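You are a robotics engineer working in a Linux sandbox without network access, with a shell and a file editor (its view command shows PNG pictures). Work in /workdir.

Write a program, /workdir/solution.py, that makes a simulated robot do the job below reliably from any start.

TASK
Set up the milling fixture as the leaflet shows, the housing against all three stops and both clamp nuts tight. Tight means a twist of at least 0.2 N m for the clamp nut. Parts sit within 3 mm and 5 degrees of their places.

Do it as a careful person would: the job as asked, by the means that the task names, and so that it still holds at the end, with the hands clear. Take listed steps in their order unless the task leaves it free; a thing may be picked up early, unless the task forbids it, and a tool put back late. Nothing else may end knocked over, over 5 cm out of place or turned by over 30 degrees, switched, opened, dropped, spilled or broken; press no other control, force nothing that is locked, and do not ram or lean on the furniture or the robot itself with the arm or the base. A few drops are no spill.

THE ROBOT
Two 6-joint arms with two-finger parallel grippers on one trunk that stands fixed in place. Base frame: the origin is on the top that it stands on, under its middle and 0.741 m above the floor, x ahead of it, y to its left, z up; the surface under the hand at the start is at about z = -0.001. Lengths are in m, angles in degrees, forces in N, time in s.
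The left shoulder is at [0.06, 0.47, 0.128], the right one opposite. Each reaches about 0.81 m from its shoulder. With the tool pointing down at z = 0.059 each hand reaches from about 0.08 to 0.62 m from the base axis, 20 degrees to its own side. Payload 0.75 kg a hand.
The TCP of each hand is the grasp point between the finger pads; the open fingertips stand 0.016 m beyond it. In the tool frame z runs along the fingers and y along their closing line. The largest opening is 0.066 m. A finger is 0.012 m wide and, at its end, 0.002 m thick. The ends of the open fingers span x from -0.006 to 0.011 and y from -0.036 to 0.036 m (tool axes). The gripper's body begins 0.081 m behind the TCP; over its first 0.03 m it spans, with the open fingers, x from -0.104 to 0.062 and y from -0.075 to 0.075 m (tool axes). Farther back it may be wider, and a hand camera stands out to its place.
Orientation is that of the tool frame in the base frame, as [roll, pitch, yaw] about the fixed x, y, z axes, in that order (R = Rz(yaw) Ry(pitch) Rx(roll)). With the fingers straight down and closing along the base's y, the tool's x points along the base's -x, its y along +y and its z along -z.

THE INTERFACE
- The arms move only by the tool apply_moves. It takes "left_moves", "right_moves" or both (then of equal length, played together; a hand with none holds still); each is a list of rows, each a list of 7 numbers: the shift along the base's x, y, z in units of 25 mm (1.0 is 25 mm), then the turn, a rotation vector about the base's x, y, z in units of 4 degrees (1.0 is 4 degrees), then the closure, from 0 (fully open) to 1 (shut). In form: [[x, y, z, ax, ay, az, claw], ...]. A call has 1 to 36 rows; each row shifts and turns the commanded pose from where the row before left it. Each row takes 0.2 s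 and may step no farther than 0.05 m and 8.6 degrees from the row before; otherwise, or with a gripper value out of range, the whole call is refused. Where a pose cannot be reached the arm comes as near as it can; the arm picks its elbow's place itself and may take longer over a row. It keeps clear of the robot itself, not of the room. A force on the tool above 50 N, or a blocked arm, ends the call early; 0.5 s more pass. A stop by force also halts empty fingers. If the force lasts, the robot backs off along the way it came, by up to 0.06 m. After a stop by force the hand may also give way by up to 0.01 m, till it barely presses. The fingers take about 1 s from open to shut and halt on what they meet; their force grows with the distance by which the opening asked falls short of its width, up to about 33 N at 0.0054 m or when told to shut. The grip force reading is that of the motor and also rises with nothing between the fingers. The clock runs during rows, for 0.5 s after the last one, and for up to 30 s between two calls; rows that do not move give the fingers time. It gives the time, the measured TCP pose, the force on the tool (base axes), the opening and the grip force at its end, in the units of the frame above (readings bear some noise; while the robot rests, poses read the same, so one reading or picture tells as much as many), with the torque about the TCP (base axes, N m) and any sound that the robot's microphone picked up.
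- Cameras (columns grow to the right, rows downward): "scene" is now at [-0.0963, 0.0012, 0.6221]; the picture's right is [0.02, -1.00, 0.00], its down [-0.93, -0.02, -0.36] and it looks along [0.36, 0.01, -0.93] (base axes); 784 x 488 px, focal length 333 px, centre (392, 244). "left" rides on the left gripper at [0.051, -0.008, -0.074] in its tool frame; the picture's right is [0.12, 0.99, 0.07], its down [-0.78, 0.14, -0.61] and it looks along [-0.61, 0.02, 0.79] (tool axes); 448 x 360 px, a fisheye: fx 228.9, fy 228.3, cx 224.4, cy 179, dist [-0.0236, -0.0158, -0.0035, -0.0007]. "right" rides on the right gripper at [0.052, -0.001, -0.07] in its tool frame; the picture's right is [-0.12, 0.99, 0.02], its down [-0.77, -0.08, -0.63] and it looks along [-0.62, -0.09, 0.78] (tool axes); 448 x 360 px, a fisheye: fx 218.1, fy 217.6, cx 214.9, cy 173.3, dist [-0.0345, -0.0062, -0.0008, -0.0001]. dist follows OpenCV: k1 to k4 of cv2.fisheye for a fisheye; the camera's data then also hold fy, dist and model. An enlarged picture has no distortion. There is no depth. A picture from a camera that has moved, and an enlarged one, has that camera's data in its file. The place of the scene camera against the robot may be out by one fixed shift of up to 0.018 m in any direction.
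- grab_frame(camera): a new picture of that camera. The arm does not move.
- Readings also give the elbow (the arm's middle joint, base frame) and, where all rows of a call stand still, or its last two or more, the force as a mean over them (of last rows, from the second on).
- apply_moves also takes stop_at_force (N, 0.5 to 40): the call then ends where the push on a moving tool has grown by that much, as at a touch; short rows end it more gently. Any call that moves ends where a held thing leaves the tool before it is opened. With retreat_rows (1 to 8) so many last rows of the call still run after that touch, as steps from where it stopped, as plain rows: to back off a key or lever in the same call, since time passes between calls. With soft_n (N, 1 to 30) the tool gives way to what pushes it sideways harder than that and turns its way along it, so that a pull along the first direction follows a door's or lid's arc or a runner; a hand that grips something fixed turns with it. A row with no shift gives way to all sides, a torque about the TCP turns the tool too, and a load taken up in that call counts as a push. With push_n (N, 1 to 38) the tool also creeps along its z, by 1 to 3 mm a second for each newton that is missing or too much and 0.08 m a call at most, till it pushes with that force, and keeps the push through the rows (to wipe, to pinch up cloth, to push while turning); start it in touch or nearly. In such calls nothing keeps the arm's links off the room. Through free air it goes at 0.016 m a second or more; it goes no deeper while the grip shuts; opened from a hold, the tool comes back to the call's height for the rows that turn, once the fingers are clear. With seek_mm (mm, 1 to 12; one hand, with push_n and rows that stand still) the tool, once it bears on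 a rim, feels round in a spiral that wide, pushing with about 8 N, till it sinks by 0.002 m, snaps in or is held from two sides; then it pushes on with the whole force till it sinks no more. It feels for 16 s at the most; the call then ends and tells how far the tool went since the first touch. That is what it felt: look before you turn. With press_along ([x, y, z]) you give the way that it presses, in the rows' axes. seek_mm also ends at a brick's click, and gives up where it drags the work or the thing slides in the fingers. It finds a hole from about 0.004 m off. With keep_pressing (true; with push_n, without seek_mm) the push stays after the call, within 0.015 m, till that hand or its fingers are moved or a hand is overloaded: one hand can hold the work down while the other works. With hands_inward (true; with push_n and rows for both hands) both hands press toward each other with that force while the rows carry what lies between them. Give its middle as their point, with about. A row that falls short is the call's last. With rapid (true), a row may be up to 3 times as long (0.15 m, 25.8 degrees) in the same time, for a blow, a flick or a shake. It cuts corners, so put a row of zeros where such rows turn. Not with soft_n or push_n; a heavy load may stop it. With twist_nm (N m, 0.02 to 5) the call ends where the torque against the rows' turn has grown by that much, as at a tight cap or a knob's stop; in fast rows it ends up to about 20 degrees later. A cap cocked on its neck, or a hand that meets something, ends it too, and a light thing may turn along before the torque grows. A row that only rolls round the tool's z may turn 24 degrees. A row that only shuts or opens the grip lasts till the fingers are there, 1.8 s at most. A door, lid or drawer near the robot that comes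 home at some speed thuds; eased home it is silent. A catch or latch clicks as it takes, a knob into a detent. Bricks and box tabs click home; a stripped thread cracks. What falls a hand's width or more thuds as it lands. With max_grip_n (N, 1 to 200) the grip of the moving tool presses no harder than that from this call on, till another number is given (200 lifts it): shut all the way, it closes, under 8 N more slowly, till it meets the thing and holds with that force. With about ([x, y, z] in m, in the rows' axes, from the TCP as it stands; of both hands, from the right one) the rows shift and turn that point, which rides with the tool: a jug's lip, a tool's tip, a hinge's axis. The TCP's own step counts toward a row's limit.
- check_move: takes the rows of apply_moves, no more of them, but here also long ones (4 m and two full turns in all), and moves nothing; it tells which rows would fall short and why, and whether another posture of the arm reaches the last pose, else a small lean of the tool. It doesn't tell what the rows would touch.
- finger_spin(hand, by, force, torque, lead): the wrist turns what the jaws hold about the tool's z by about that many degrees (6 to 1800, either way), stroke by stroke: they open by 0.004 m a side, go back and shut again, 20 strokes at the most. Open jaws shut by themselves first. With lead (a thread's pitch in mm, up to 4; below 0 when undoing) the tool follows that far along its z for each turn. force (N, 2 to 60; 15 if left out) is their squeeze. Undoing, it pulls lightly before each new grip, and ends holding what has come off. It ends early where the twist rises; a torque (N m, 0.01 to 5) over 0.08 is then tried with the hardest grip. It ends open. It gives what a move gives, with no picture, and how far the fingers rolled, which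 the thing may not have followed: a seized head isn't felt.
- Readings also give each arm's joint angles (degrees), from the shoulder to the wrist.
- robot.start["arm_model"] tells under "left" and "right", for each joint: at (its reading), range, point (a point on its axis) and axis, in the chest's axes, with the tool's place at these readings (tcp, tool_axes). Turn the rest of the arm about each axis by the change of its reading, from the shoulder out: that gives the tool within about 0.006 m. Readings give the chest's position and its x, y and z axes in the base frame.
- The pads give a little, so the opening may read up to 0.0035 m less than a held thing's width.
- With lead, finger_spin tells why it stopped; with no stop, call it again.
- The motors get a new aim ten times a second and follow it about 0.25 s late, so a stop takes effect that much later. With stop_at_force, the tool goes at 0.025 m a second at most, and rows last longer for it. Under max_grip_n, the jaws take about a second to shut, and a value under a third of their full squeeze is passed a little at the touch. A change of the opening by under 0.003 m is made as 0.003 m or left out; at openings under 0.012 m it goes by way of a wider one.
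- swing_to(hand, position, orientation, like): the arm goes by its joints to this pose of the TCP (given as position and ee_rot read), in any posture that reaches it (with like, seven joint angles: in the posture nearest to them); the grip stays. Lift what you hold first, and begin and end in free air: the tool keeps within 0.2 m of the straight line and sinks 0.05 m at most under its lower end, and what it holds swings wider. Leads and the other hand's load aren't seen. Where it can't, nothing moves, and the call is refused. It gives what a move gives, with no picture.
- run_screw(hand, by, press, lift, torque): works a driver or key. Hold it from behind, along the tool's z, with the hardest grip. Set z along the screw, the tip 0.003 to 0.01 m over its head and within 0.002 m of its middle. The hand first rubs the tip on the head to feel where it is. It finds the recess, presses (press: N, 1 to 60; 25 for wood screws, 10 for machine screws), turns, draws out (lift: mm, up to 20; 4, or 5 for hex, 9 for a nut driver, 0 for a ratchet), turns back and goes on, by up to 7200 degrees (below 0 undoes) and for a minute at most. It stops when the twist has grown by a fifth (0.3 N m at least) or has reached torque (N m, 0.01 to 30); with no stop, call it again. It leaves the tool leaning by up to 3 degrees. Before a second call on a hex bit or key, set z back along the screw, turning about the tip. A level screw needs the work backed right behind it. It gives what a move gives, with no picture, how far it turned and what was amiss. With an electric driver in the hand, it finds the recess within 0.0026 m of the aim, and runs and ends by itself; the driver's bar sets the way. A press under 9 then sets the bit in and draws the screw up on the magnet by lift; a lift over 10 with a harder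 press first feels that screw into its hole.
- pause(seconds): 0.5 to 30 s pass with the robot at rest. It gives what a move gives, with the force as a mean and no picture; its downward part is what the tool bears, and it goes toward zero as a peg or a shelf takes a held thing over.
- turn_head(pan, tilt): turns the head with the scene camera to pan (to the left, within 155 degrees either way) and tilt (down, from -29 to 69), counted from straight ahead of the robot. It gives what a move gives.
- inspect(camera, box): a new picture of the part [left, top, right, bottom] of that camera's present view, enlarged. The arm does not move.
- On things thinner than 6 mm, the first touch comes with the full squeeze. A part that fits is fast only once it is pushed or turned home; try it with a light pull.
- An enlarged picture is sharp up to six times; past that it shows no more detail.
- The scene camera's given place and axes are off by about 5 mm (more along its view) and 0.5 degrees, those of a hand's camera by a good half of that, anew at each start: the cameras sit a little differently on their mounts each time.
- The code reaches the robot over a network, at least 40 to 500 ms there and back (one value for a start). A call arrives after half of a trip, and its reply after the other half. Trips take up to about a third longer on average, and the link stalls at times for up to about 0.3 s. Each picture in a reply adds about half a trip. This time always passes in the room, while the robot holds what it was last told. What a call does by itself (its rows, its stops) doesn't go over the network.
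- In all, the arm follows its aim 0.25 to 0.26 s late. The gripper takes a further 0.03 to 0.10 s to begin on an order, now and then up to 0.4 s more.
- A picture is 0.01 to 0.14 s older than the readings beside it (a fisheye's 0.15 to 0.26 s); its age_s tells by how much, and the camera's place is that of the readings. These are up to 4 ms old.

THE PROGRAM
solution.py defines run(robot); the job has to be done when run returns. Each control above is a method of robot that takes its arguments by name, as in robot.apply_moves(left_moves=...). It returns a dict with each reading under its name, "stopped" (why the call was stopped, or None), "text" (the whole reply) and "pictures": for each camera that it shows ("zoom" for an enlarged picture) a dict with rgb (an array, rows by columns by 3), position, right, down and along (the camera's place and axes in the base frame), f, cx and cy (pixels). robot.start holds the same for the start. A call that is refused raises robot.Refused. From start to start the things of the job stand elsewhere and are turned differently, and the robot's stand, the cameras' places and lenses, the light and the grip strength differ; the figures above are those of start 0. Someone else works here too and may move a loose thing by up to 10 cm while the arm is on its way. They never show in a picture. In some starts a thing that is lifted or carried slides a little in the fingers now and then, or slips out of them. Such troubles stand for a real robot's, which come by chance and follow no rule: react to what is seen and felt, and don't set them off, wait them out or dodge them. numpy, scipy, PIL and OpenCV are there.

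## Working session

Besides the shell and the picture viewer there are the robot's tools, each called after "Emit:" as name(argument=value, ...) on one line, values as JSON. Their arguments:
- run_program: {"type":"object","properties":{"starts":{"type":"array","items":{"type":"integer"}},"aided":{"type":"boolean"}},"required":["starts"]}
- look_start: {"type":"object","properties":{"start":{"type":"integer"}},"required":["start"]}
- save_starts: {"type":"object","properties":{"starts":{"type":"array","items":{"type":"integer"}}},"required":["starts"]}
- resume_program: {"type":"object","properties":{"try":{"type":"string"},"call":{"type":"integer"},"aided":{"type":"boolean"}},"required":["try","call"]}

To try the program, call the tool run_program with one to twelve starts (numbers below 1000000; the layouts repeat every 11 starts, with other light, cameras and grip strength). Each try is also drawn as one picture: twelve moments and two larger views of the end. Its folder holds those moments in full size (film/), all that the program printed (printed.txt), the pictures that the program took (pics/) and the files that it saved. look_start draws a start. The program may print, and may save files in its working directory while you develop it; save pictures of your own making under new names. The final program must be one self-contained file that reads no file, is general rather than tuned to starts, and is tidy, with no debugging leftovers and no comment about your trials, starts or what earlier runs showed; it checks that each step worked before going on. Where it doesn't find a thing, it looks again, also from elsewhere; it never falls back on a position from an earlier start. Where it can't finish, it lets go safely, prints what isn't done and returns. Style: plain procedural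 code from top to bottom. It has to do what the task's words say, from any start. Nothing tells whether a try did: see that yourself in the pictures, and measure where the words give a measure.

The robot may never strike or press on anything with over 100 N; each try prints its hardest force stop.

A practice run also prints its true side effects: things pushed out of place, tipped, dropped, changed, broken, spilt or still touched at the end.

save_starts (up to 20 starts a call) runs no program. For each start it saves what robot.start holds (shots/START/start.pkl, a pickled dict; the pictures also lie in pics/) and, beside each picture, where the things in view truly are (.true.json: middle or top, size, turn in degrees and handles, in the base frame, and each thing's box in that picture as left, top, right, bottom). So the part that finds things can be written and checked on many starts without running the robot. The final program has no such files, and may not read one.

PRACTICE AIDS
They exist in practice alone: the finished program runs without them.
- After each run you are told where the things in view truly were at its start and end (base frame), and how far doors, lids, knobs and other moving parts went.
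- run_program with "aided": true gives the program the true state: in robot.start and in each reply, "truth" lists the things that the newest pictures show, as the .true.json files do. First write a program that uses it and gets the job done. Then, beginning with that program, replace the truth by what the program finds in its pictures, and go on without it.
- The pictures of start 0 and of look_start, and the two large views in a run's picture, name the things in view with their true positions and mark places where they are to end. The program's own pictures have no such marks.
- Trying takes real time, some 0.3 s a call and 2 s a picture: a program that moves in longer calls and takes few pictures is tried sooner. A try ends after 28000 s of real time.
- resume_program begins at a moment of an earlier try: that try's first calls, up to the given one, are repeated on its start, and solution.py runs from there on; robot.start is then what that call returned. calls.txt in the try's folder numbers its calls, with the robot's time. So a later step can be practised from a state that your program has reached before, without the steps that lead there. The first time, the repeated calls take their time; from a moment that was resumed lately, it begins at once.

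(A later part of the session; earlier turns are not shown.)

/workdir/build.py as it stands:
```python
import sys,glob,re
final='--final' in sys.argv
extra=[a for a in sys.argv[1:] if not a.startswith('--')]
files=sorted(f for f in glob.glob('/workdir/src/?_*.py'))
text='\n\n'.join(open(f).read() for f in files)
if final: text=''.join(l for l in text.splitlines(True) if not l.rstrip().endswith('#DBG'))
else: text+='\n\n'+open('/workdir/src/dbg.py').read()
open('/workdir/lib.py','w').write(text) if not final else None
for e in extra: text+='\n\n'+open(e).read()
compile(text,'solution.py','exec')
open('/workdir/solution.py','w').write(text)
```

```bash
cd /workdir && cat src/a_base.py src/b_shapes.py src/c_arm.py
```

```text
"""Set up the milling fixture as the leaflet shows.

Lengths are in mm and angles in degrees; poses are 4x4 matrices in the base frame.
Shapes are given at nominal size; their common scale is measured at each start.
"""
import itertools

import cv2
import numpy as np
from numpy.linalg import inv, norm
from scipy import ndimage
from scipy.optimize import least_squares
from scipy.spatial.transform import Rotation

DEG = np.pi / 180
UP = np.array([0.0, 0.0, 1.0])


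# ---------------------------------------------------------------- poses

def rot_x(angle):
    c, s = np.cos(angle * DEG), np.sin(angle * DEG)
    return np.array([[1, 0, 0], [0, c, -s], [0, s, c]])


def rot_y(angle):
    c, s = np.cos(angle * DEG), np.sin(angle * DEG)
    return np.array([[c, 0, s], [0, 1, 0], [-s, 0, c]])


def rot_z(angle):
    c, s = np.cos(angle * DEG), np.sin(angle * DEG)
    return np.array([[c, -s, 0], [s, c, 0], [0, 0, 1]])


def pose(position=(0, 0, 0), rotation=np.eye(3)):
    T = np.eye(4)
    T[:3, :3], T[:3, 3] = rotation, position
    return T


def from_vector(v):
    return pose(v[:3], cv2.Rodrigues(np.asarray(v[3:6], float) * DEG)[0])


def to_vector(T):
    return np.r_[T[:3, 3], Rotation.from_matrix(T[:3, :3]).as_rotvec() / DEG]


def apply(T, points):
    return np.asarray(points, float) @ T[:3, :3].T + T[:3, 3]


def shifted(T, step):
    return pose(T[:3, 3] + step, T[:3, :3])


def unit(v):
    return v / (norm(v, axis=-1, keepdims=True) + 1e-12)


def angle_between(a, b):
    return np.arccos(np.clip(unit(a) @ unit(b), -1, 1)) / DEG


def heading(v):
    return np.arctan2(v[1], v[0]) / DEG


def wrapped(angle):
    return (angle + 180) % 360 - 180
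# ---------------------------------------------------------------- shapes

def ring(radius, z, x=0.0, y=0.0):
    turn = np.arange(32) * np.pi / 16
    return np.c_[x + radius * np.cos(turn), y + radius * np.sin(turn), np.full(32, z)]


def oblong(x0, x1, y0, y1, z):
    return np.array([(x0, y0, z), (x1, y0, z), (x1, y1, z), (x0, y1, z)], float)


def edge_points(a, b, normal, other, spacing):
    """Rows of point, direction and the normals of the two faces that meet along the edge from a to b."""
    count = max(1, round(norm(b - a) / spacing))
    return [np.r_[a + (b - a) * t, unit(b - a), normal, other] for t in (np.arange(count) + .5) / count]


def solid(*outlines, spacing=2.0):
    """A convex body through the given outlines: its faces and points along its edges."""
    outlines = np.array(outlines, float)
    middle = outlines.mean((0, 1))
    ahead = np.roll(outlines, -1, 1)
    sides = unit(np.cross(ahead[1:] - outlines[:-1], outlines[1:] - ahead[:-1]))
    caps = [np.broadcast_to(unit(np.cross(o[1] - o[0], o[2] - o[1])), (1, *o.shape)) for o in outlines[[0, -1]]]
    normals, anchors = np.concatenate([caps[0], sides, caps[1]]), np.concatenate([outlines[:1], outlines])
    normals = normals * np.sign(((anchors - middle) * normals).sum(-1, keepdims=True))
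    edges = []
    for i, j in np.ndindex(outlines.shape[:2]):
        edges += edge_points(outlines[i, j], ahead[i, j], normals[i, j], normals[i + 1, j], spacing)
        if i:
            edges += edge_points(outlines[i - 1, j], outlines[i, j], normals[i, j - 1], normals[i, j], spacing)
    corners = outlines.reshape(-1, 3)
    normals = np.unique(normals.reshape(-1, 3).round(6), axis=0)
    return {"normals": normals, "offsets": (corners @ normals.T).max(0), "edges": np.array(edges),
            "corners": corners, "middle": middle, "radius": norm(corners - middle, axis=1).max()}


def turned(*profile, x=0.0):
    return solid(*[ring(radius, z, x) for radius, z in profile])


def cuboid(x0, x1, y0, y1, z0, z1, spacing=2.0):
    return solid(oblong(x0, x1, y0, y1, z0), oblong(x0, x1, y0, y1, z1), spacing=spacing)


def mark(outline, normal=UP):
    """The edge of a bore or a label on a face."""
    return np.array([row for a, b in zip(outline, np.roll(outline, -1, 0)) for row in edge_points(a, b, normal, 0 * UP, 2)])


def shape(solids, marks=(), **facts):
    corners = np.concatenate([s["corners"] for s in solids])
    return dict(facts, solids=solids, edges=np.concatenate([s["edges"] for s in solids] + list(marks)), corners=corners,
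                middle=(corners.min(0) + corners.max(0)) / 2, size=norm(np.ptp(corners, axis=0)))


def shank(x=0.0):
    return turned((3.6, -13), (4.9, -11), (4.9, 0), x=x)


def pin(radius, height, chamfer, colour):
    head = turned((radius, 0), (radius, height - chamfer), (radius - chamfer, height))
    return shape([head, shank()], colour=colour, spot=(0, 0, height), width=2 * radius, height=height, round=True)


PLATE_HEIGHT, RACK_HEIGHT, SHANK_LENGTH = 22, 20, 13
STUD_TOP, THREAD_TOP, PITCH = 63, 60, 1.25
HOLE_RADIUS = 5.17
# The plate's frame lies in the middle of its top, x to the right and y away as seen from its front.
HOLES = np.array([(x, y, 0) for x, y in (
    (-38, 18), (-38, -18), (38, 0), (-34, 38), (34, 38), (-60, -21), (-118, 0), (118, 0),
    (70, -48), (94, -48), (-82, 48), (82, 48), (-82, -48), (0, -48))], float)
STRAP_SIDE = np.array([(-46, 0, 0), (45, 0, 0), (45, 0, 6), (29, 0, 12), (-46, 0, 12)])
SHAPES = {
    "rest pad": pin(8, 12, 1, "gold"),
    "stop pin": pin(9.5, 26, 2, "black"),
    "heel post": pin(8, 42, 1, "grey"),
    "housing": shape([cuboid(-50, 50, -28, 28, 0, 30, 3)],
                     [mark(ring(15, 30, -10)), mark(oblong(12, 33, -6, 6, 30)),
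                      mark(ring(4.25, 30, 22, 14)[::2]), mark(ring(4.25, 30, 22, -14)[::2])],
                     colour="blue", spot=(22.5, 0, 30), width=56, height=30, round=False),
    "setting block": shape([cuboid(-20, 0, -11, 11, 0, 28), cuboid(-20, 20, -11, 11, 0, 16), shank(-12), shank(12)],
                           [mark(oblong(1, 19, -10, 10, 16))],
                           colour="red", spot=(-10, 0, 28), width=22, height=28, round=False),
    "strap": shape([solid(STRAP_SIDE - [0, 12, 0], STRAP_SIDE + [0, 12, 0], spacing=2.5)],
                   [mark(ring(5.5, 12)[::2]), mark(ring(5.5, 0)[::2], -UP)],
                   colour="black", spot=(-20, 0, 12), width=24, height=12, round=False),
    "nut": shape([turned((13, 0), (14, 1), (14, 14), (13, 15))], [mark(ring(4.75, 15)), mark(ring(4.75, 0), -UP)],
                 colour="grey", spot=(9, 0, 15), width=28, height=15, round=True),
    "short rack": shape([cuboid(-80, 80, -23, 23, 0, RACK_HEIGHT, 4)]),
    "long rack": shape([cuboid(-95, 95, -25, 25, 0, RACK_HEIGHT, 4)]),
    "plate": shape([cuboid(-140, 140, -70, 70, -PLATE_HEIGHT, 0, 6)]
                   + [turned((5, 0), (5, 51), (4, 53), x=x) for x in (-82, 82)]
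                   + [turned((3.9, 53), (3.9, THREAD_TOP - .5), (2.7, STUD_TOP), x=x) for x in (-82, 82)],
                   [mark(ring(HOLE_RADIUS, 0, x, y)) for x, y, _ in HOLES] + [mark(oblong(-140, -100, -70, -62, 0))]),
}

# The gripper in the tool's frame. A finger is given as on the +y side with the jaws shut.
FINGERTIPS = np.array([4.0, 0, 16])
FINGER_END = (oblong(-1, 9.5, .3, 1.6, 16), oblong(-19, 20, 2.6, 23, -25))
FINGER_ROOT = (oblong(-21, 22, 2.6, 24, -25), oblong(-28, 31, 3.6, 27, -38), oblong(-28, 31, 4, 27, -81))


def fingers(width, sections):
    return [solid(*(np.array(outlines) + [0, width / 2, 0]) * [1, side, 1], spacing=1.0)
            for outlines in sections for side in (1, -1)]


def scaled(T, scale):
    return pose(T[:3, 3], T[:3, :3] * scale)
# ---------------------------------------------------------------- the arms

# Joints: waist, shoulder from the vertical, elbow from straight, forearm roll, wrist pitch, wrist roll.
JOINT_LOW = np.array([-150, -80, 22, -100, 14, -170])
JOINT_HIGH = np.array([150, 78, 160, 100, 120, 170])
# Spread of an arm's errors: joint zeros, joint flex per N m, place of its foot, seat of its camera.
ERROR_SPREAD = np.array([3, 2, 2, 4, 3, 3, 0, .08, .15, .3, .4, 0,
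                         3, 3, 3, .3, .3, .1, 3.5, 3, 4.5, .35, .35, .35])


def forward(arm, q):
    waist = rot_z(q[0])
    forearm = waist @ rot_y(q[1] + q[2])
    tool = forearm @ rot_z(q[3]) @ rot_y(q[4]) @ rot_z(q[5])
    links = np.column_stack([(waist @ rot_y(q[1]))[:, 2], forearm[:, 2], tool[:, 2]])
    return pose(arm["shoulder"] + links @ arm["links"], tool)


def inverse(arm, T):
    upper, fore, hand = arm["links"]
    wrist = T[:3, 3] - hand * T[:3, 2] - arm["shoulder"]
    elbow = np.arccos(np.clip((wrist @ wrist - upper ** 2 - fore ** 2) / (2 * upper * fore), -1, 1))
    lean = np.arctan2(norm(wrist[:2]), wrist[2]) - np.arctan2(fore * np.sin(elbow), upper + fore * np.cos(elbow))
    M = (rot_z(heading(wrist)) @ rot_y((lean + elbow) / DEG)).T @ T[:3, :3]
    return np.array([heading(wrist) * DEG, lean, elbow, np.arctan2(M[1, 2], M[0, 2]),
                     np.arccos(np.clip(M[2, 2], -1, 1)), np.arctan2(M[2, 1], -M[2, 0])]) / DEG


def weight_torques(q):
    """Rough torque of the arm's own weight on each joint, in N m."""
    forearm = rot_y(q[1] + q[2])
    rolled = forearm @ rot_z(q[3])
    hand = (rolled @ rot_y(q[4]))[:, 2]
    wrist = 0.8 * np.array([-hand[1], hand[0], 0])
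    elbow = wrist[1] + 4.0 * forearm[0, 2]
    return np.array([0, elbow + 6.5 * np.sin(q[1] * DEG), elbow, wrist @ forearm[:, 2], wrist @ rolled[:, 1], 0])


def true_pose(arm, q, errors):
    return from_vector(errors[12:18]) @ forward(arm, q + errors[:6] + errors[6:12] * weight_torques(q))


def joints_for(arm, T):
    """The joint readings at which the tool truly stands at T."""
    errors = arm["errors"]
    q = inverse(arm, inv(from_vector(errors[12:18])) @ T) - errors[:6]
    q[5] = wrapped(q[5])
    return q - errors[6:12] * weight_torques(q)


def joint_margin(q):
    return min((q - JOINT_LOW).min(), (JOINT_HIGH - q).min())


def tool_pose(arm):
    return true_pose(arm, arm["joints"], arm["errors"])


def camera_seat(arm):
    return from_vector(arm["errors"][18:]) @ arm["mount"]


def read_pose(reading, side):
    turn = Rotation.from_euler("xyz", reading[side + "_ee_rot"], degrees=True).as_matrix()
    return pose(np.array(reading[side + "_position"]) * 1000, turn)


def given_camera(picture):
    return pose(np.array(picture["position"]) * 1000, Rotation.from_matrix(
        np.column_stack([picture["right"], picture["down"], picture["along"]])).as_matrix())


def make_arm(robot, side):
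    start = robot.start
    model = start["arm_model"][side]
    points = np.array([model["point"][1], model["point"][3], model["point"][5], model["tcp"]]) * 1000
    arm = {"robot": robot, "side": side, "shoulder": points[0] + np.array(start["chest position"]) * 1000,
           "links": norm(np.diff(points, axis=0), axis=1), "errors": np.zeros(24), "claw": 0.0,
           "command": read_pose(start, side), "slack": np.zeros(6), "lens": start["pictures"][side],
           "sights": [], "fingertips seen": [], "held": None,
           "mount": inv(read_pose(start, side)) @ given_camera(start["pictures"][side])}
    take_reading(arm, start)
    return arm


def take_reading(arm, reply):
    side = arm["side"]
    arm["reply"] = reply
    arm["joints"] = inverse(arm, read_pose(reply, side))
    arm["width"] = reply[side + "_grip_width"] * 1000
    arm["force"] = np.array(reply[side + "_ft_force"])


def dead_band(q):
    """How far each joint's command may lead it before friction lets it move."""
    return np.array([.3, .25, .4, .2, .18, .25]) + np.array([0, .045, .02, 0, 0, 0]) * np.abs(weight_torques(q))


def play(arm, commands, **options):
    """Send commanded poses as rows. Tells whether all of them ran."""
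    for first in range(0, len(commands), 36):
        lead = inverse(arm, arm["command"]) - arm["joints"]
        rows = []
        for T in commands[first:first + 36]:
            turn = to_vector(pose(rotation=T[:3, :3] @ arm["command"][:3, :3].T))[3:]
            rows.append([float(v) for v in (*(T[:3, 3] - arm["command"][:3, 3]) / 25, *turn / 4, arm["claw"])])
            arm["command"] = T
        take_reading(arm, arm["robot"].apply_moves(**{arm["side"] + "_moves": rows}, **options))
        if arm["reply"]["stopped"]:
            log("STOP", arm["side"], arm["reply"]["stopped"])  #DBG
            arm["command"] = forward(arm, arm["joints"] + lead)
            return False
        band = dead_band(arm["joints"])
        arm["slack"] = np.clip(arm["slack"] + inverse(arm, arm["command"]) - arm["joints"] - lead, -band, band)
    return True


def route(arm, start, goal, stride):
    """Poses from start to goal that go round the shoulder and keep the wrist within its range."""
    q0, q1 = inverse(arm, start), inverse(arm, goal)
    ends = [T[:3, 3] - arm["shoulder"] for T in (start, goal)]
    c0, c1 = (np.array([norm(p[:2]), heading(p), p[2]]) for p in ends)
    for count in itertools.count(max(1, int(norm(ends[1] - ends[0]) / stride))):
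        poses = [start]
        for t in np.arange(1, count + 1) / count:
            reach, azimuth, height = c0 + (c1 - c0) * t
            poses.append(pose(arm["shoulder"] + rot_z(azimuth) @ [reach, 0, height],
                              forward(arm, q0 + (q1 - q0) * t)[:3, :3]))
        steps = np.array([to_vector(inv(a) @ b) for a, b in zip(poses, poses[1:])])
        if norm(steps[:, :3], axis=1).max() <= stride and norm(steps[:, 3:], axis=1).max() <= 8.4:
            return poses[1:]


def sag(q):
    return np.array([0, .14, .3, 1.0, 1.0, 0]) * weight_torques(q)


def move(arm, goals, stride=45, **options):
    """Go through true tool poses, allowing for the sag and the friction of the joints."""
    q, slack, command = arm["joints"], arm["slack"], arm["command"]
    offset = inverse(arm, command) - q - slack + sag(q)
    commands = []
    for goal in goals:
        target = joints_for(arm, goal)
        slack = np.where(np.abs(target - q) > 0.05, np.sign(target - q) * dead_band(target), slack)
        end = forward(arm, target + offset + slack - sag(target))
        commands += route(arm, command, end, stride)
        q, command = target, end
    return play(arm, commands, **options)


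def settle(arm, goal, tolerance, point=(0, 0, 10), tries=5):
    """Correct till a point of the tool is where the goal has it. Gives the miss that is left."""
    for attempt in range(tries + 1):
        miss = apply(goal, point) - apply(tool_pose(arm), point)
        trace("settle", arm["side"], attempt, miss, joints_for(arm, goal) - arm["joints"])  #DBG
        if attempt == tries or norm(miss / tolerance) < 1 or not move(arm, [goal], stride=4):
            return miss


def set_opening(arm, width, **options):
    arm["claw"] = float(np.clip(1 - width / 66, 0, 1))
    return play(arm, [arm["command"]], **options)


def pointing_down(position, yaw=0):
    return pose(position, rot_z(yaw) @ rot_y(180))


def park(arm):
    """Raise the hand and take it to its own side, out of the scene camera's way."""
    goal = pointing_down([270, 0.85 * arm["shoulder"][1], 270])
    here = tool_pose(arm)
    if norm(here[:3, 3] - goal[:3, 3]) > 40:
        move(arm, [shifted(here, UP * np.clip(170 - here[2, 3], 20, 200)), goal])
```

```bash
cd /workdir && cat src/d_cam.py src/e_match.py
```

```text
# ---------------------------------------------------------------- pictures

def project(view, points):
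    """Pixels of base-frame points in a view."""
    X = apply(inv(view["pose"]), points)
    return X[..., :2] / np.maximum(X[..., 2:], 1e-3) * view["f"] + [view["cx"] - .5, view["cy"] - .5]


def rays(view, pixels):
    xy = (np.asarray(pixels, float) - [view["cx"] - .5, view["cy"] - .5]) / view["f"]
    return np.concatenate([xy, np.ones_like(xy[..., :1])], -1) @ view["pose"][:3, :3].T


def sample(image, pixels):
    pixels = np.clip(pixels, -9, 9999).astype(np.float32)
    return cv2.remap(image, pixels[..., 0], pixels[..., 1], cv2.INTER_LINEAR, borderMode=cv2.BORDER_REPLICATE)


def in_picture(view, pixels, margin=2):
    return ((pixels >= margin) & (pixels <= np.array(view["rgb"].shape[1::-1]) - 1 - margin)).all(-1)


def enlarge(robot, camera, lens, points):
    """An enlarged picture that holds the given points of the camera's own frame."""
    radius = norm(points[:, :2], axis=1, keepdims=True) + 1e-9
    angle = np.minimum(np.arctan2(radius, points[:, 2:]), 1.4)
    if "dist" in lens:
        spread = angle * (1 + sum(k * angle ** (2 * i + 2) for i, k in enumerate(lens["dist"])))
    else:
        spread = np.tan(angle)
    pixels = points[:, :2] / radius * spread * lens["f"] + [lens["cx"], lens["cy"]]
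    size = np.array(lens["rgb"].shape[1::-1])
    low = np.clip(pixels.min(0), 0, size - 24)
    high = np.clip(pixels.max(0) + 1, low + 24, size)
    view = dict(robot.inspect(camera=camera, box=[int(v) for v in (*low, *high)])["pictures"]["zoom"])
    view["tone"] = np.log(view["rgb"].astype(np.float32) + 20)
    return view


def hand_view(arm, points):
    camera = tool_pose(arm) @ camera_seat(arm)
    view = enlarge(arm["robot"], arm["side"], arm["lens"], apply(inv(camera), points))
    view.update(pose=camera, tool=tool_pose(arm), width=arm["width"])
    keep_view(view, arm)  #DBG
    return view


def scene_view(job, points):
    view = enlarge(job["robot"], "scene", job["lens"], apply(inv(job["camera"]), points))
    view["pose"] = job["camera"]
    keep_view(view, None)  #DBG
    return view


def box_corners(low, high):
    return np.array(list(itertools.product(*zip(low, high))), float)


# ---------------------------------------------------------------- the plate's holes as a measuring mark

def dark_spots(view, plate, reach):
    """Hole-sized dark spots in the plane of the plate's top, in the plate's frame."""
    u, v = np.meshgrid(np.arange(-reach[0], reach[0]), np.arange(-reach[1], reach[1]))
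    pixels = project(view, apply(plate, np.dstack([u, v, 0 * u])))
    flat = cv2.GaussianBlur(sample(view["tone"].mean(2), pixels), (0, 0), .8)
    around = np.sort([np.roll(flat, np.round(rot_z(a)[:2, 0] * 9).astype(int), (0, 1)) for a in range(0, 360, 30)], 0)
    score = cv2.GaussianBlur(around[:3].mean(0) - cv2.GaussianBlur(flat, (0, 0), 2), (0, 0), 1.2)
    peaks = (score == ndimage.maximum_filter(score, 9)) & (score > .08) & in_picture(view, pixels)
    return (u[peaks] + 1j * v[peaks])[np.argsort(-score[peaks])[:40]]


def match_holes(view, plate, reach, turn):
    """Pair dark spots with the hole pattern, turned by no more than the given angle. Gives holes and pixels."""
    spots, holes = dark_spots(view, plate, reach), HOLES[:, 0] + 1j * HOLES[:, 1]
    first, second = np.nonzero(~np.eye(len(spots), dtype=bool))
    best = 0, np.zeros((0, 3)), np.zeros((0, 2))
    for a, b in itertools.combinations(holes, 2):
        factor = (spots[first] - spots[second]) / (a - b)
        fits = (np.abs(np.log(np.abs(factor))) < .2) & (np.abs(np.angle(factor)) <= turn * DEG)
        if abs(a - b) < 60 or not fits.any():
            continue
        gaps = np.abs((factor[fits, None] * (holes - a) + spots[first[fits], None])[:, :, None] - spots)
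        votes = np.exp(-(gaps.min(2) / 4) ** 2).sum(1)
        if votes.max() > best[0]:
            gaps = gaps[votes.argmax()]
            seen = spots[gaps.argmin(1)[gaps.min(1) < 6]]
            pixels = project(view, apply(plate, np.c_[seen.real, seen.imag, 0 * seen.real]))
            best = votes.max(), HOLES[gaps.min(1) < 6], pixels
    return best[1:]


def hole_rims(view, plate, window):
    """Fit a circle to each open hole's rim. Gives the holes and the pixels of their middles."""
    grey = view["rgb"].astype(np.float32).mean(2)
    out = np.array([rot_z(a)[:, 0] for a in np.arange(32) * 11.25])
    radii = np.arange(HOLE_RADIUS - window, HOLE_RADIUS + window, .1)
    basis = np.c_[out[:, :2], np.ones(32)]
    holes, middles = [], []
    for hole in HOLES:
        pixels = project(view, apply(plate, hole + out[:, None] * radii[:, None]))
        if not in_picture(view, pixels).all():
            continue
        steepest = ndimage.gaussian_filter1d(sample(grey, pixels), 3, order=1, mode="nearest").argmax(1)
        weights = usable = (steepest > 0) * (steepest < len(radii) - 1) * 1.0
        for _ in range(5):
            circle = np.linalg.lstsq(basis * weights[:, None], radii[steepest] * weights, rcond=None)[0]
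            off = basis @ circle - radii[steepest]
            weights = usable / (1 + (off / .3) ** 2)
        if (np.abs(off) < .6).sum() >= 23 and abs(circle[2] - HOLE_RADIUS) < .7:
            holes.append(hole)
            middles.append(hole + [circle[0], circle[1], 0])
    return np.reshape(holes, (-1, 3)), project(view, apply(plate, np.reshape(middles, (-1, 3))))


def fit_points(view, guess, points, pixels, spread):
    """The pose near the guess that shows the points at the pixels, its covariance and the misfit in pixels."""
    def misfit(x):
        return np.r_[(project(view, apply(guess @ from_vector(x), points)) - pixels).ravel() / .2, x / spread]
    fit = least_squares(misfit, np.zeros(6), loss="soft_l1", f_scale=3)
    return guess @ from_vector(fit.x), inv(fit.jac.T @ fit.jac), np.median(np.abs(fit.fun[:-6])) * .2


def sight_plate(view, plate, scale, reach=(220, 150), turn=20):
    """The camera's pose in the frame of the nominal-size plate, with its covariance; None if it isn't seen."""
    view = dict(view, pose=resized(inv(plate) @ view["pose"], 1 / scale))
    loose = np.array([300, 300, 100, 8, 8, 200])
    holes, pixels = match_holes(view, pose(), reach, turn)
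    if len(holes) < 6:
        return None
    sight = rays(view, pixels)
    flat = view["pose"][:2, 3] - sight[:, :2] * view["pose"][2, 3] / sight[:, 2:]
    factor, middle = np.polyfit(holes[:, :2] @ [1, 1j], flat @ [1, 1j], 1)
    found = pose([middle.real, middle.imag, 0], rot_z(np.angle(factor) / DEG))
    for window in (3, 2):
        found = fit_points(view, found, holes, pixels, loose)[0]
        holes, pixels = hole_rims(view, found, window)
        if len(holes) < 6:
            return None
    found, covariance, misfit = fit_points(view, found, holes, pixels, loose)
    return (inv(found) @ view["pose"], covariance) if misfit < .3 else None


def resized(T, factor):
    return pose(T[:3, 3] * factor, T[:3, :3])
# ---------------------------------------------------------------- matching shapes to pictures

def hidden(points, eye, bodies):
    """Which points lie behind one of the bodies, each a pair of solids and their frame."""
    covered = np.zeros(len(points), bool)
    for solids, frame in bodies:
        back = inv(frame)
        origin = apply(back, eye)
        sight = apply(back, points) - origin
        for body in solids:
            if not (norm(np.cross(unit(sight), body["middle"] - origin), axis=1) < body["radius"]).any():
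                continue
            rate = sight @ body["normals"].T + 1e-9
            crossing = (body["offsets"] - .15 - body["normals"] @ origin) / rate
            enter, leave = np.where(rate < 0, crossing, 0).max(1), np.where(rate > 0, crossing, 1).min(1)
            covered |= np.maximum(enter, 0) < np.minimum(leave, 1)
    return covered


def seen_edges(view, form, frame, others=()):
    """The rows of a shape's edge points that show in a view, and which of them are on its outline."""
    eye = view["pose"][:3, 3]
    edges = form["edges"]
    sight = unit(apply(inv(frame), eye) - edges[:, :3])
    first, second = (sight * edges[:, 6:9]).sum(1), (sight * edges[:, 9:]).sum(1)
    crease = ((edges[:, 6:9] * edges[:, 9:]).sum(1) < .95) & (np.minimum(first, second) > .1)
    outline = (first > 0) != (second > 0)
    edges, outline = edges[crease | outline], outline[crease | outline]
    free = ~hidden(apply(frame, edges[:, :3]), eye, [(form["solids"], frame), *others])
    return edges[free], outline[free]


def edge_pixels(view, edges, frame):
    """Pixels of edge points and the unit normals of the edges in the picture."""
    pixels = project(view, apply(frame, edges[:, :3]))
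    along = unit(project(view, apply(frame, edges[:, :3] + .1 * edges[:, 3:6])) - pixels)
    return pixels, along[:, ::-1] * [1, -1]


def pixels_per_mm(view, point):
    return view["f"] / max(apply(inv(view["pose"]), point)[2], 1)


def gradients(view, blur):
    """Steps of brightness and hue across and down the picture."""
    key = ("gradients", round(blur * 4))
    if key not in view:
        blur = key[1] / 4
        mixed = view["tone"] @ np.float32([[1 / 3, 1.4, 0], [1 / 3, -1.4, 1], [1 / 3, 0, -1]])
        smooth = cv2.GaussianBlur(mixed, (0, 0), blur) * np.float32(np.hypot(blur, 1) * 2.5 / 8)
        view[key] = cv2.Sobel(smooth, -1, 1, 0), cv2.Sobel(smooth, -1, 0, 1)
    return view[key]


def edge_strength(across, down, normal_x, normal_y):
    """The step across an edge of the given normal, and how surely that is such an edge, from 0 to 1."""
    step = ((across * normal_x + down * normal_y) ** 2).sum(-1)
    whole = (across ** 2 + down ** 2).sum(-1) + 1e-9
    return np.sqrt(step), step / (step + .12 ** 2) * (step / whole) ** 4


def nearest_edges(view, pixels, normals, window, blur):
    """For each edge point the offset to the likeliest edge along its normal, and that edge's strength."""
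    offsets = np.linspace(-window, window, 2 * int(window / .5) + 3)
    spots = pixels[:, None] + normals[:, None] * offsets[:, None]
    step, strength = edge_strength(*(sample(g, spots) for g in gradients(view, blur)), *normals.T[:, :, None, None])
    left, middle, right = step[:, :-2], step[:, 1:-1], step[:, 2:]
    strength = strength[:, 1:-1] * (middle > left) * (middle >= right)
    pick = np.arange(len(pixels)), (strength * middle ** .3 * np.exp(-(offsets[1:-1] / window) ** 2)).argmax(1)
    between = (left - right)[pick] / np.minimum(2 * (left - 2 * middle + right)[pick], -1e-6)
    return offsets[1:-1][pick[1]] + np.clip(between, -1, 1) * (offsets[1] - offsets[0]), strength[pick]


def refine(sights, form, guess, scale, freedom, window):
    """Fit a shape's edges to pairs of a view and the bodies that may hide it.

    The columns of freedom are the shifts and turns, in the shape's frame, that are to be expected.
    Gives the pose and the share of its edges that the pictures bear out.
    """
    x, score = np.zeros(freedom.shape[1]), 0.0
    for reach in (window, window, window * .6, window * .4, 0, 0):
        T = guess @ from_vector(freedom @ x)
        terms = []
        for view, others in sights:
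            edges, outline = seen_edges(view, form, scaled(T, scale), others)
            pixels, normals = edge_pixels(view, edges, scaled(T, scale))
            inside = in_picture(view, pixels, 3)
            if inside.sum() < 12:
                continue
            edges, outline, pixels, normals = edges[inside], outline[inside], pixels[inside], normals[inside]
            zoom = pixels_per_mm(view, apply(T, edges[:, :3].mean(0) * scale))
            fine = max(.9, .3 * zoom)
            span = max(reach * zoom, 2 * fine)
            offsets, strength = nearest_edges(view, pixels, normals, span, max(.7, .14 * zoom))
            slopes = [((project(view, apply(guess @ from_vector(freedom @ (x + dx)), edges[:, :3] * scale)) - pixels)
                       * normals).sum(1) / .01 for dx in np.eye(len(x)) * .01]
            terms.append(np.c_[np.transpose(slopes) / fine, offsets / fine, strength, np.where(outline, 1, .4),
                               np.full(len(pixels), .35 * span / fine)])
        if not terms:
            return T, 0.0
        terms = np.concatenate(terms)
        slopes, (offsets, strength, worth, limit) = terms[:, :-4], terms[:, -4:].T
        change = np.zeros(len(x))
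        for _ in range(6):
            weights = strength * worth / (1 + ((slopes @ change - offsets) / limit) ** 2) ** 2 * .5
            change = np.linalg.solve((slopes.T * weights) @ slopes + np.eye(len(x)), (slopes.T * weights) @ offsets - x)
        x += change
        score = np.average(strength * np.exp(-(slopes @ change - offsets) ** 2 / 2), weights=worth)
    return guess @ from_vector(freedom @ x), score


def edge_maps(view, shrink):
    """Widened edge strengths for eight directions in the picture made smaller."""
    key = ("maps", shrink)
    if key not in view:
        across, down = (cv2.resize(g, None, fx=1 / shrink, fy=1 / shrink, interpolation=cv2.INTER_LINEAR)
                        for g in gradients(view, .7 * shrink))
        maps = [edge_strength(across, down, *np.float32(rot_z(22.5 * i)[:2, 0]))[1] for i in range(8)]
        view[key] = np.array([np.pad(cv2.blur(cv2.dilate(m, np.ones((3, 3))), (3, 3)) - .7 * cv2.blur(m, (13, 13)), 1)
                              for m in maps])
    return view[key]


def sweep(view, form, frame, others, shifts, cell):
    """Rough scores of a shape at many shifts from its frame."""
    edges, outline = seen_edges(view, form, frame, others)
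    edges = np.concatenate([edges[outline], edges[~outline][::2]])
    if len(edges) < 12:
        return np.zeros(len(shifts))
    edges = edges[np.linspace(0, len(edges) - 1, min(len(edges), 70)).astype(int)]
    normals = edge_pixels(view, edges, frame)[1]
    direction = np.round(np.arctan2(normals[:, 1], normals[:, 0]) * 8 / np.pi).astype(int) % 8
    shrink = max(1, round(cell * pixels_per_mm(view, frame[:3, 3]) / 2))
    maps = edge_maps(view, shrink)
    pixels = (project(view, apply(frame, edges[:, :3]) + shifts[:, None]) + .5) / shrink + 1
    column, row = np.clip(pixels, 0, np.array(maps.shape[:0:-1]) - 1).astype(int).transpose(2, 0, 1)
    return maps[direction, row, column].mean(1)


def on_a_top(T, spread, turn, height=0.0, tilt=0.0):
    """The freedom of a thing that lies on something: it may slide and turn, and little else."""
    back = T[:3, :3].T
    return np.kron(np.eye(2), back) * [spread, spread, height, tilt, tilt, turn]
```

```bash
cd /workdir && cat src/g_calib.py src/dbg.py x2.py t3.py
```

```text
# ---------------------------------------------------------------- measuring the robot against the plate

# Views of the plate: wrist roll, tilt outward, tilt sideways, distance of the camera.
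CALIBRATION_VIEWS = ((0, 35, 0, 300), (-70, 20, 18, 240), (-150, 5, 0, 200), (-75, 0, 0, 190), (0, -5, 0, 190),
                     (75, 0, 0, 190), (150, 5, 0, 200), (70, 20, -18, 240), (0, 5, 0, 290))


def adjust(job):
    """Fit the plate's pose and size and the errors of both arms and all cameras to what has been seen."""
    arms = job["arms"]
    spread = np.r_[50, 50, 8, 20, .08, 11, 11, 12, .6, .6, .6, ERROR_SPREAD, ERROR_SPREAD]

    def unpack(x):
        y = x * spread
        plate = pose([*job["first plate"][:2, 3] + y[:2], PLATE_HEIGHT - 3 + y[2]],
                     rot_z(heading(job["first plate"][:, 0]) + y[3]))
        return plate, 1 + y[4], given_camera(job["lens"]) @ from_vector(y[5:11]), y[11:].reshape(2, -1)

    def misfit(x):
        plate, scale, camera, errors = unpack(x)
        terms = [x, job["sight"][1] @ to_vector(job["sight"][0] @ inv(resized(inv(plate) @ camera, 1 / scale)))]
        for arm, own in zip(arms, errors):
            seat = from_vector(own[18:]) @ arm["mount"]
            terms += [(apply(seat, tip) - FINGERTIPS) / .25 for tip in arm["fingertips seen"]]
            for q, seen, weight in arm["sights"]:
                expected = resized(inv(plate) @ true_pose(arm, q, own) @ seat, 1 / scale)
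                terms.append(weight @ to_vector(seen @ inv(expected)))
        return np.concatenate(terms)

    fit = least_squares(misfit, job.get("fit", np.zeros(len(spread))), max_nfev=5, method="dogbox", x_scale=10)
    job["fit"] = fit.x
    job["plate"], job["scale"], job["camera"], errors = unpack(fit.x)
    job["table"] = job["plate"][2, 3] - PLATE_HEIGHT * job["scale"]
    for arm, own in zip(arms, errors):
        arm["errors"] = own
    DBG["fit"] = fit  #DBG
    log("adjust rms", np.sqrt(np.mean(fit.fun[len(spread):] ** 2)), "max", np.abs(fit.fun[len(spread):]).max(), "plate", job["plate"][:3, 3], heading(job["plate"][:, 0]), "len", job["scale"] * 280, "table", job["table"])  #DBG


def sight_weight(covariance):
    return np.linalg.cholesky(inv(covariance + np.diag([.3, .3, .25, .06, .06, .05]) ** 2)).T


def look_at_plate(job, arm, roll, outward, sideways, distance):
    """Take the hand to one view of the plate and note where its camera truly is."""
    aim = apply(job["plate"], [-np.sign(arm["shoulder"][1]) * 25, 10, 0])
    turn = rot_z(heading(aim - arm["shoulder"])) @ rot_x(sideways) @ rot_y(180 - outward) @ rot_z(roll)
    gaze = turn @ rot_y(-45 if distance > 250 and outward < 20 else -12)[:, 2]
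    goal = pose(aim - gaze * distance - turn @ arm["mount"][:3, 3], turn)
    goal[2, 3] = max(goal[2, 3], 130)
    for _ in range(12):
        if joint_margin(joints_for(arm, goal)) > 0 and clearance(job, goal, 66) > 15:
            break
        goal = shifted(goal, unit(np.array([230, arm["shoulder"][1], 220]) - goal[:3, 3]) * 15)
    move(arm, [goal])
    play(arm, [arm["command"]])
    view = hand_view(arm, apply(job["plate"], (HOLES * [1.15, 1.4, 1]) * job["scale"]))
    seen = sight_plate(view, job["plate"], job["scale"])
    trace("calibration view", view["id"], goal[:3, 3], arm["joints"], seen is not None)  #DBG
    if seen:
        arm["sights"].append((arm["joints"], seen[0], sight_weight(seen[1])))
import pickle, time, os
np.set_printoptions(precision=2, suppress=True, linewidth=220)
DBG = {"n": 0, "t": 0.0, "t0": time.time(), "truth": None, "job": None}
def _fmt(a): return " ".join("%.2f" % x if isinstance(x, (float, np.floating)) else str(x) for x in a)
def log(*a):
    with open("log.txt", "a") as f: f.write("[%d %.0fs] %s\n" % (DBG["n"], DBG["t"], _fmt(a)))
def trace(*a): log("   .", *a)
def keep_view(view, arm):
    view["id"] = DBG["n"]
    os.makedirs("views", exist_ok=True)
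    d = {k: v for k, v in view.items() if k not in ("rgb", "tone")}
    d["png"] = cv2.imencode(".png", view["rgb"])[1]
    if arm: d.update(joints=arm["joints"], side=arm["side"], mount=arm["mount"], errors=arm["errors"], held=arm.get("held"))
    job = DBG["job"]
    if job: d["job"] = {k: v for k, v in job.items() if k not in ("robot", "arms", "lens", "sights")}
    pickle.dump(d, open("views/%03d.pkl" % DBG["n"], "wb"))
class Spy:
    def __init__(s, r): s.r = r; s.start = r.start; s.Refused = r.Refused; DBG["truth"] = r.start.get("truth")
    def __getattr__(s, k):
        def f(**kw):
            out = getattr(s.r, k)(**kw)
            DBG["n"] += 1; DBG["t"] = out.get("t", DBG["t"])
            if out.get("truth"): DBG["truth"] = out["truth"]
            if k != "inspect":
                with open("calls.pkl", "ab") as fh: pickle.dump((DBG["n"], k, kw, {a: b for a, b in out.items() if a != "pictures"}), fh)
            return out
        return f
def truth(name): return [t for t in DBG["truth"] or [] if t["name"] == name]
def clearance(job,T,w):
    P=apply(T,box_corners((-104,-40,-111),(62,40,-81)))
    return norm(P[:,:2],axis=1).min()-40
def run(robot):
    robot=Spy(robot)
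    A=[make_arm(robot,h) for h in('left','right')]
    for a in A: park(a)
    robot.turn_head(pan=0,tilt=66)
    lens=robot.grab_frame(camera='scene')['pictures']['scene']
    job=dict(robot=robot,lens=lens,camera=given_camera(lens),arms=A);DBG['job']=job
    v=scene_view(job,box_corners((20,-290,14),(380,290,14)))
    seen=sight_plate(v,pose((200,0,14),rot_z(-90)),1,(290,180),180)
    job['first plate']=v['pose']@inv(seen[0]); job['sight']=(seen[0],sight_weight(seen[1]))
    adjust(job)
    for a in A:
        for i,c in enumerate(CALIBRATION_VIEWS):
            look_at_plate(job,a,*c)
            if i in(0,8): adjust(job)
        log(a['errors'])
        park(a)
    log(np.sqrt(np.diag(inv(DBG['fit'].jac.T@DBG['fit'].jac)))[11:35]*ERROR_SPREAD)
    L,R=A
    def lookat(a,p,az,dist,elev,half):
        p=np.array(p,float)
        turn=rot_z(az)@rot_y(180-(90-elev-15)); gaze=turn@rot_y(-15)[:,2]
        g=pose(p-gaze*dist-turn@a['mount'][:3,3],turn); log('look',g[:3,3],joints_for(a,g))
        move(a,[g]);play(a,[a['command']])
        return hand_view(a,p+box_corners([-half]*3,[half]*3))
    # gripper of the right hand, seen by the left
    move(R,[pointing_down([230,-60,150],90)])
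    lookat(L,[230,-60,190],-72,300,12,50)
    hand_view(L,[230,-60,160]+box_corners([-35]*3,[35]*3))
    hand_view(L,[230,-60,230]+box_corners([-95]*3,[95]*3))
    for yaw in(108,18):
        move(R,[pointing_down([230,-60,150],yaw)]);play(R,[R['command']])
        log('R',DBG['n']+1,tool_pose(R).tolist())
        hand_view(L,[230,-60,160]+box_corners([-35]*3,[35]*3))
        hand_view(L,[230,-60,230]+box_corners([-95]*3,[95]*3))
    park(R)
    lookat(L,[0,0,80],-100,300,25,90)
    lookat(L,apply(job['plate'],[-79,0,45]),-72,190,30,22)
    hand_view(L,apply(job['plate'],box_corners((-140,-70,-20),(-100,70,0))))
    park(L)
    for name,a in(('bearing housing',R),('strap clamp',R),('setting block',R),('clamp nut',L)):
        t=[t for t in robot.start['truth'] if t['name']==name][0];p=np.array(t['centre'])*1000
        lookat(a,p,heading(p-a['shoulder']),170,88,t['size'][0]*500+3)
        park(a)
    log('real',time.time()-DBG['t0'])
from dev import *
from lib import *
import lib
ims=[]
for st in (7,4,10,2):
    V=views(f'runs/009_start{st}')
    for v in (V[8],V[12]):
        v=dict(v,pose=v['mount'])
        form=shape(fingers(v['width'],[FINGER_END]))
        form['edges']=form['edges'][form['edges'][:,2]>-20]
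        sh=np.array(list(itertools.product(*[np.arange(-12,13,1.5)]*3)))
        sc=sweep(v,form,pose(),[],sh,1.5);T=pose(sh[sc.argmax()])
        T,s=refine([(v,[])],form,T,1,np.eye(6)[:,:3]*5,1.5)
        print(st,v['side'],v['width'],-T[:3,3],s,sc.max())
        e,o=seen_edges(v,form,T);ims.append(dots(bgr(v,1.7),edge_pixels(v,e,T)[0],1.7)[200:560])
mont(ims,'v/a.png',2)
```

```bash
cd /workdir && python3 build.py && python3 t3.py
```

```text
7 left 65.9 [7.25 0.44 3.79] 0.2572613665741421 0.52023834
7 right 65.9 [4.07 4.53 2.34] 0.2571046209402175 0.5417386
4 left 66.0 [ 4.72  2.8  -5.85] 0.2535021810005605 0.56912464
4 right 66.0 [-2.31 -0.11 11.39] 0.2952486548065661 0.4861393
10 left 65.9 [2.6  1.81 5.23] 0.2707343346445181 0.56065995
10 right 65.9 [-3.13 -2.31 12.16] 0.2923304882927792 0.43812278
2 left 66.0 [2.61 0.15 0.32] 0.27061903884008376 0.5576168
2 right 66.0 [4.15 0.4  5.88] 0.2742823834100457 0.5250157
```

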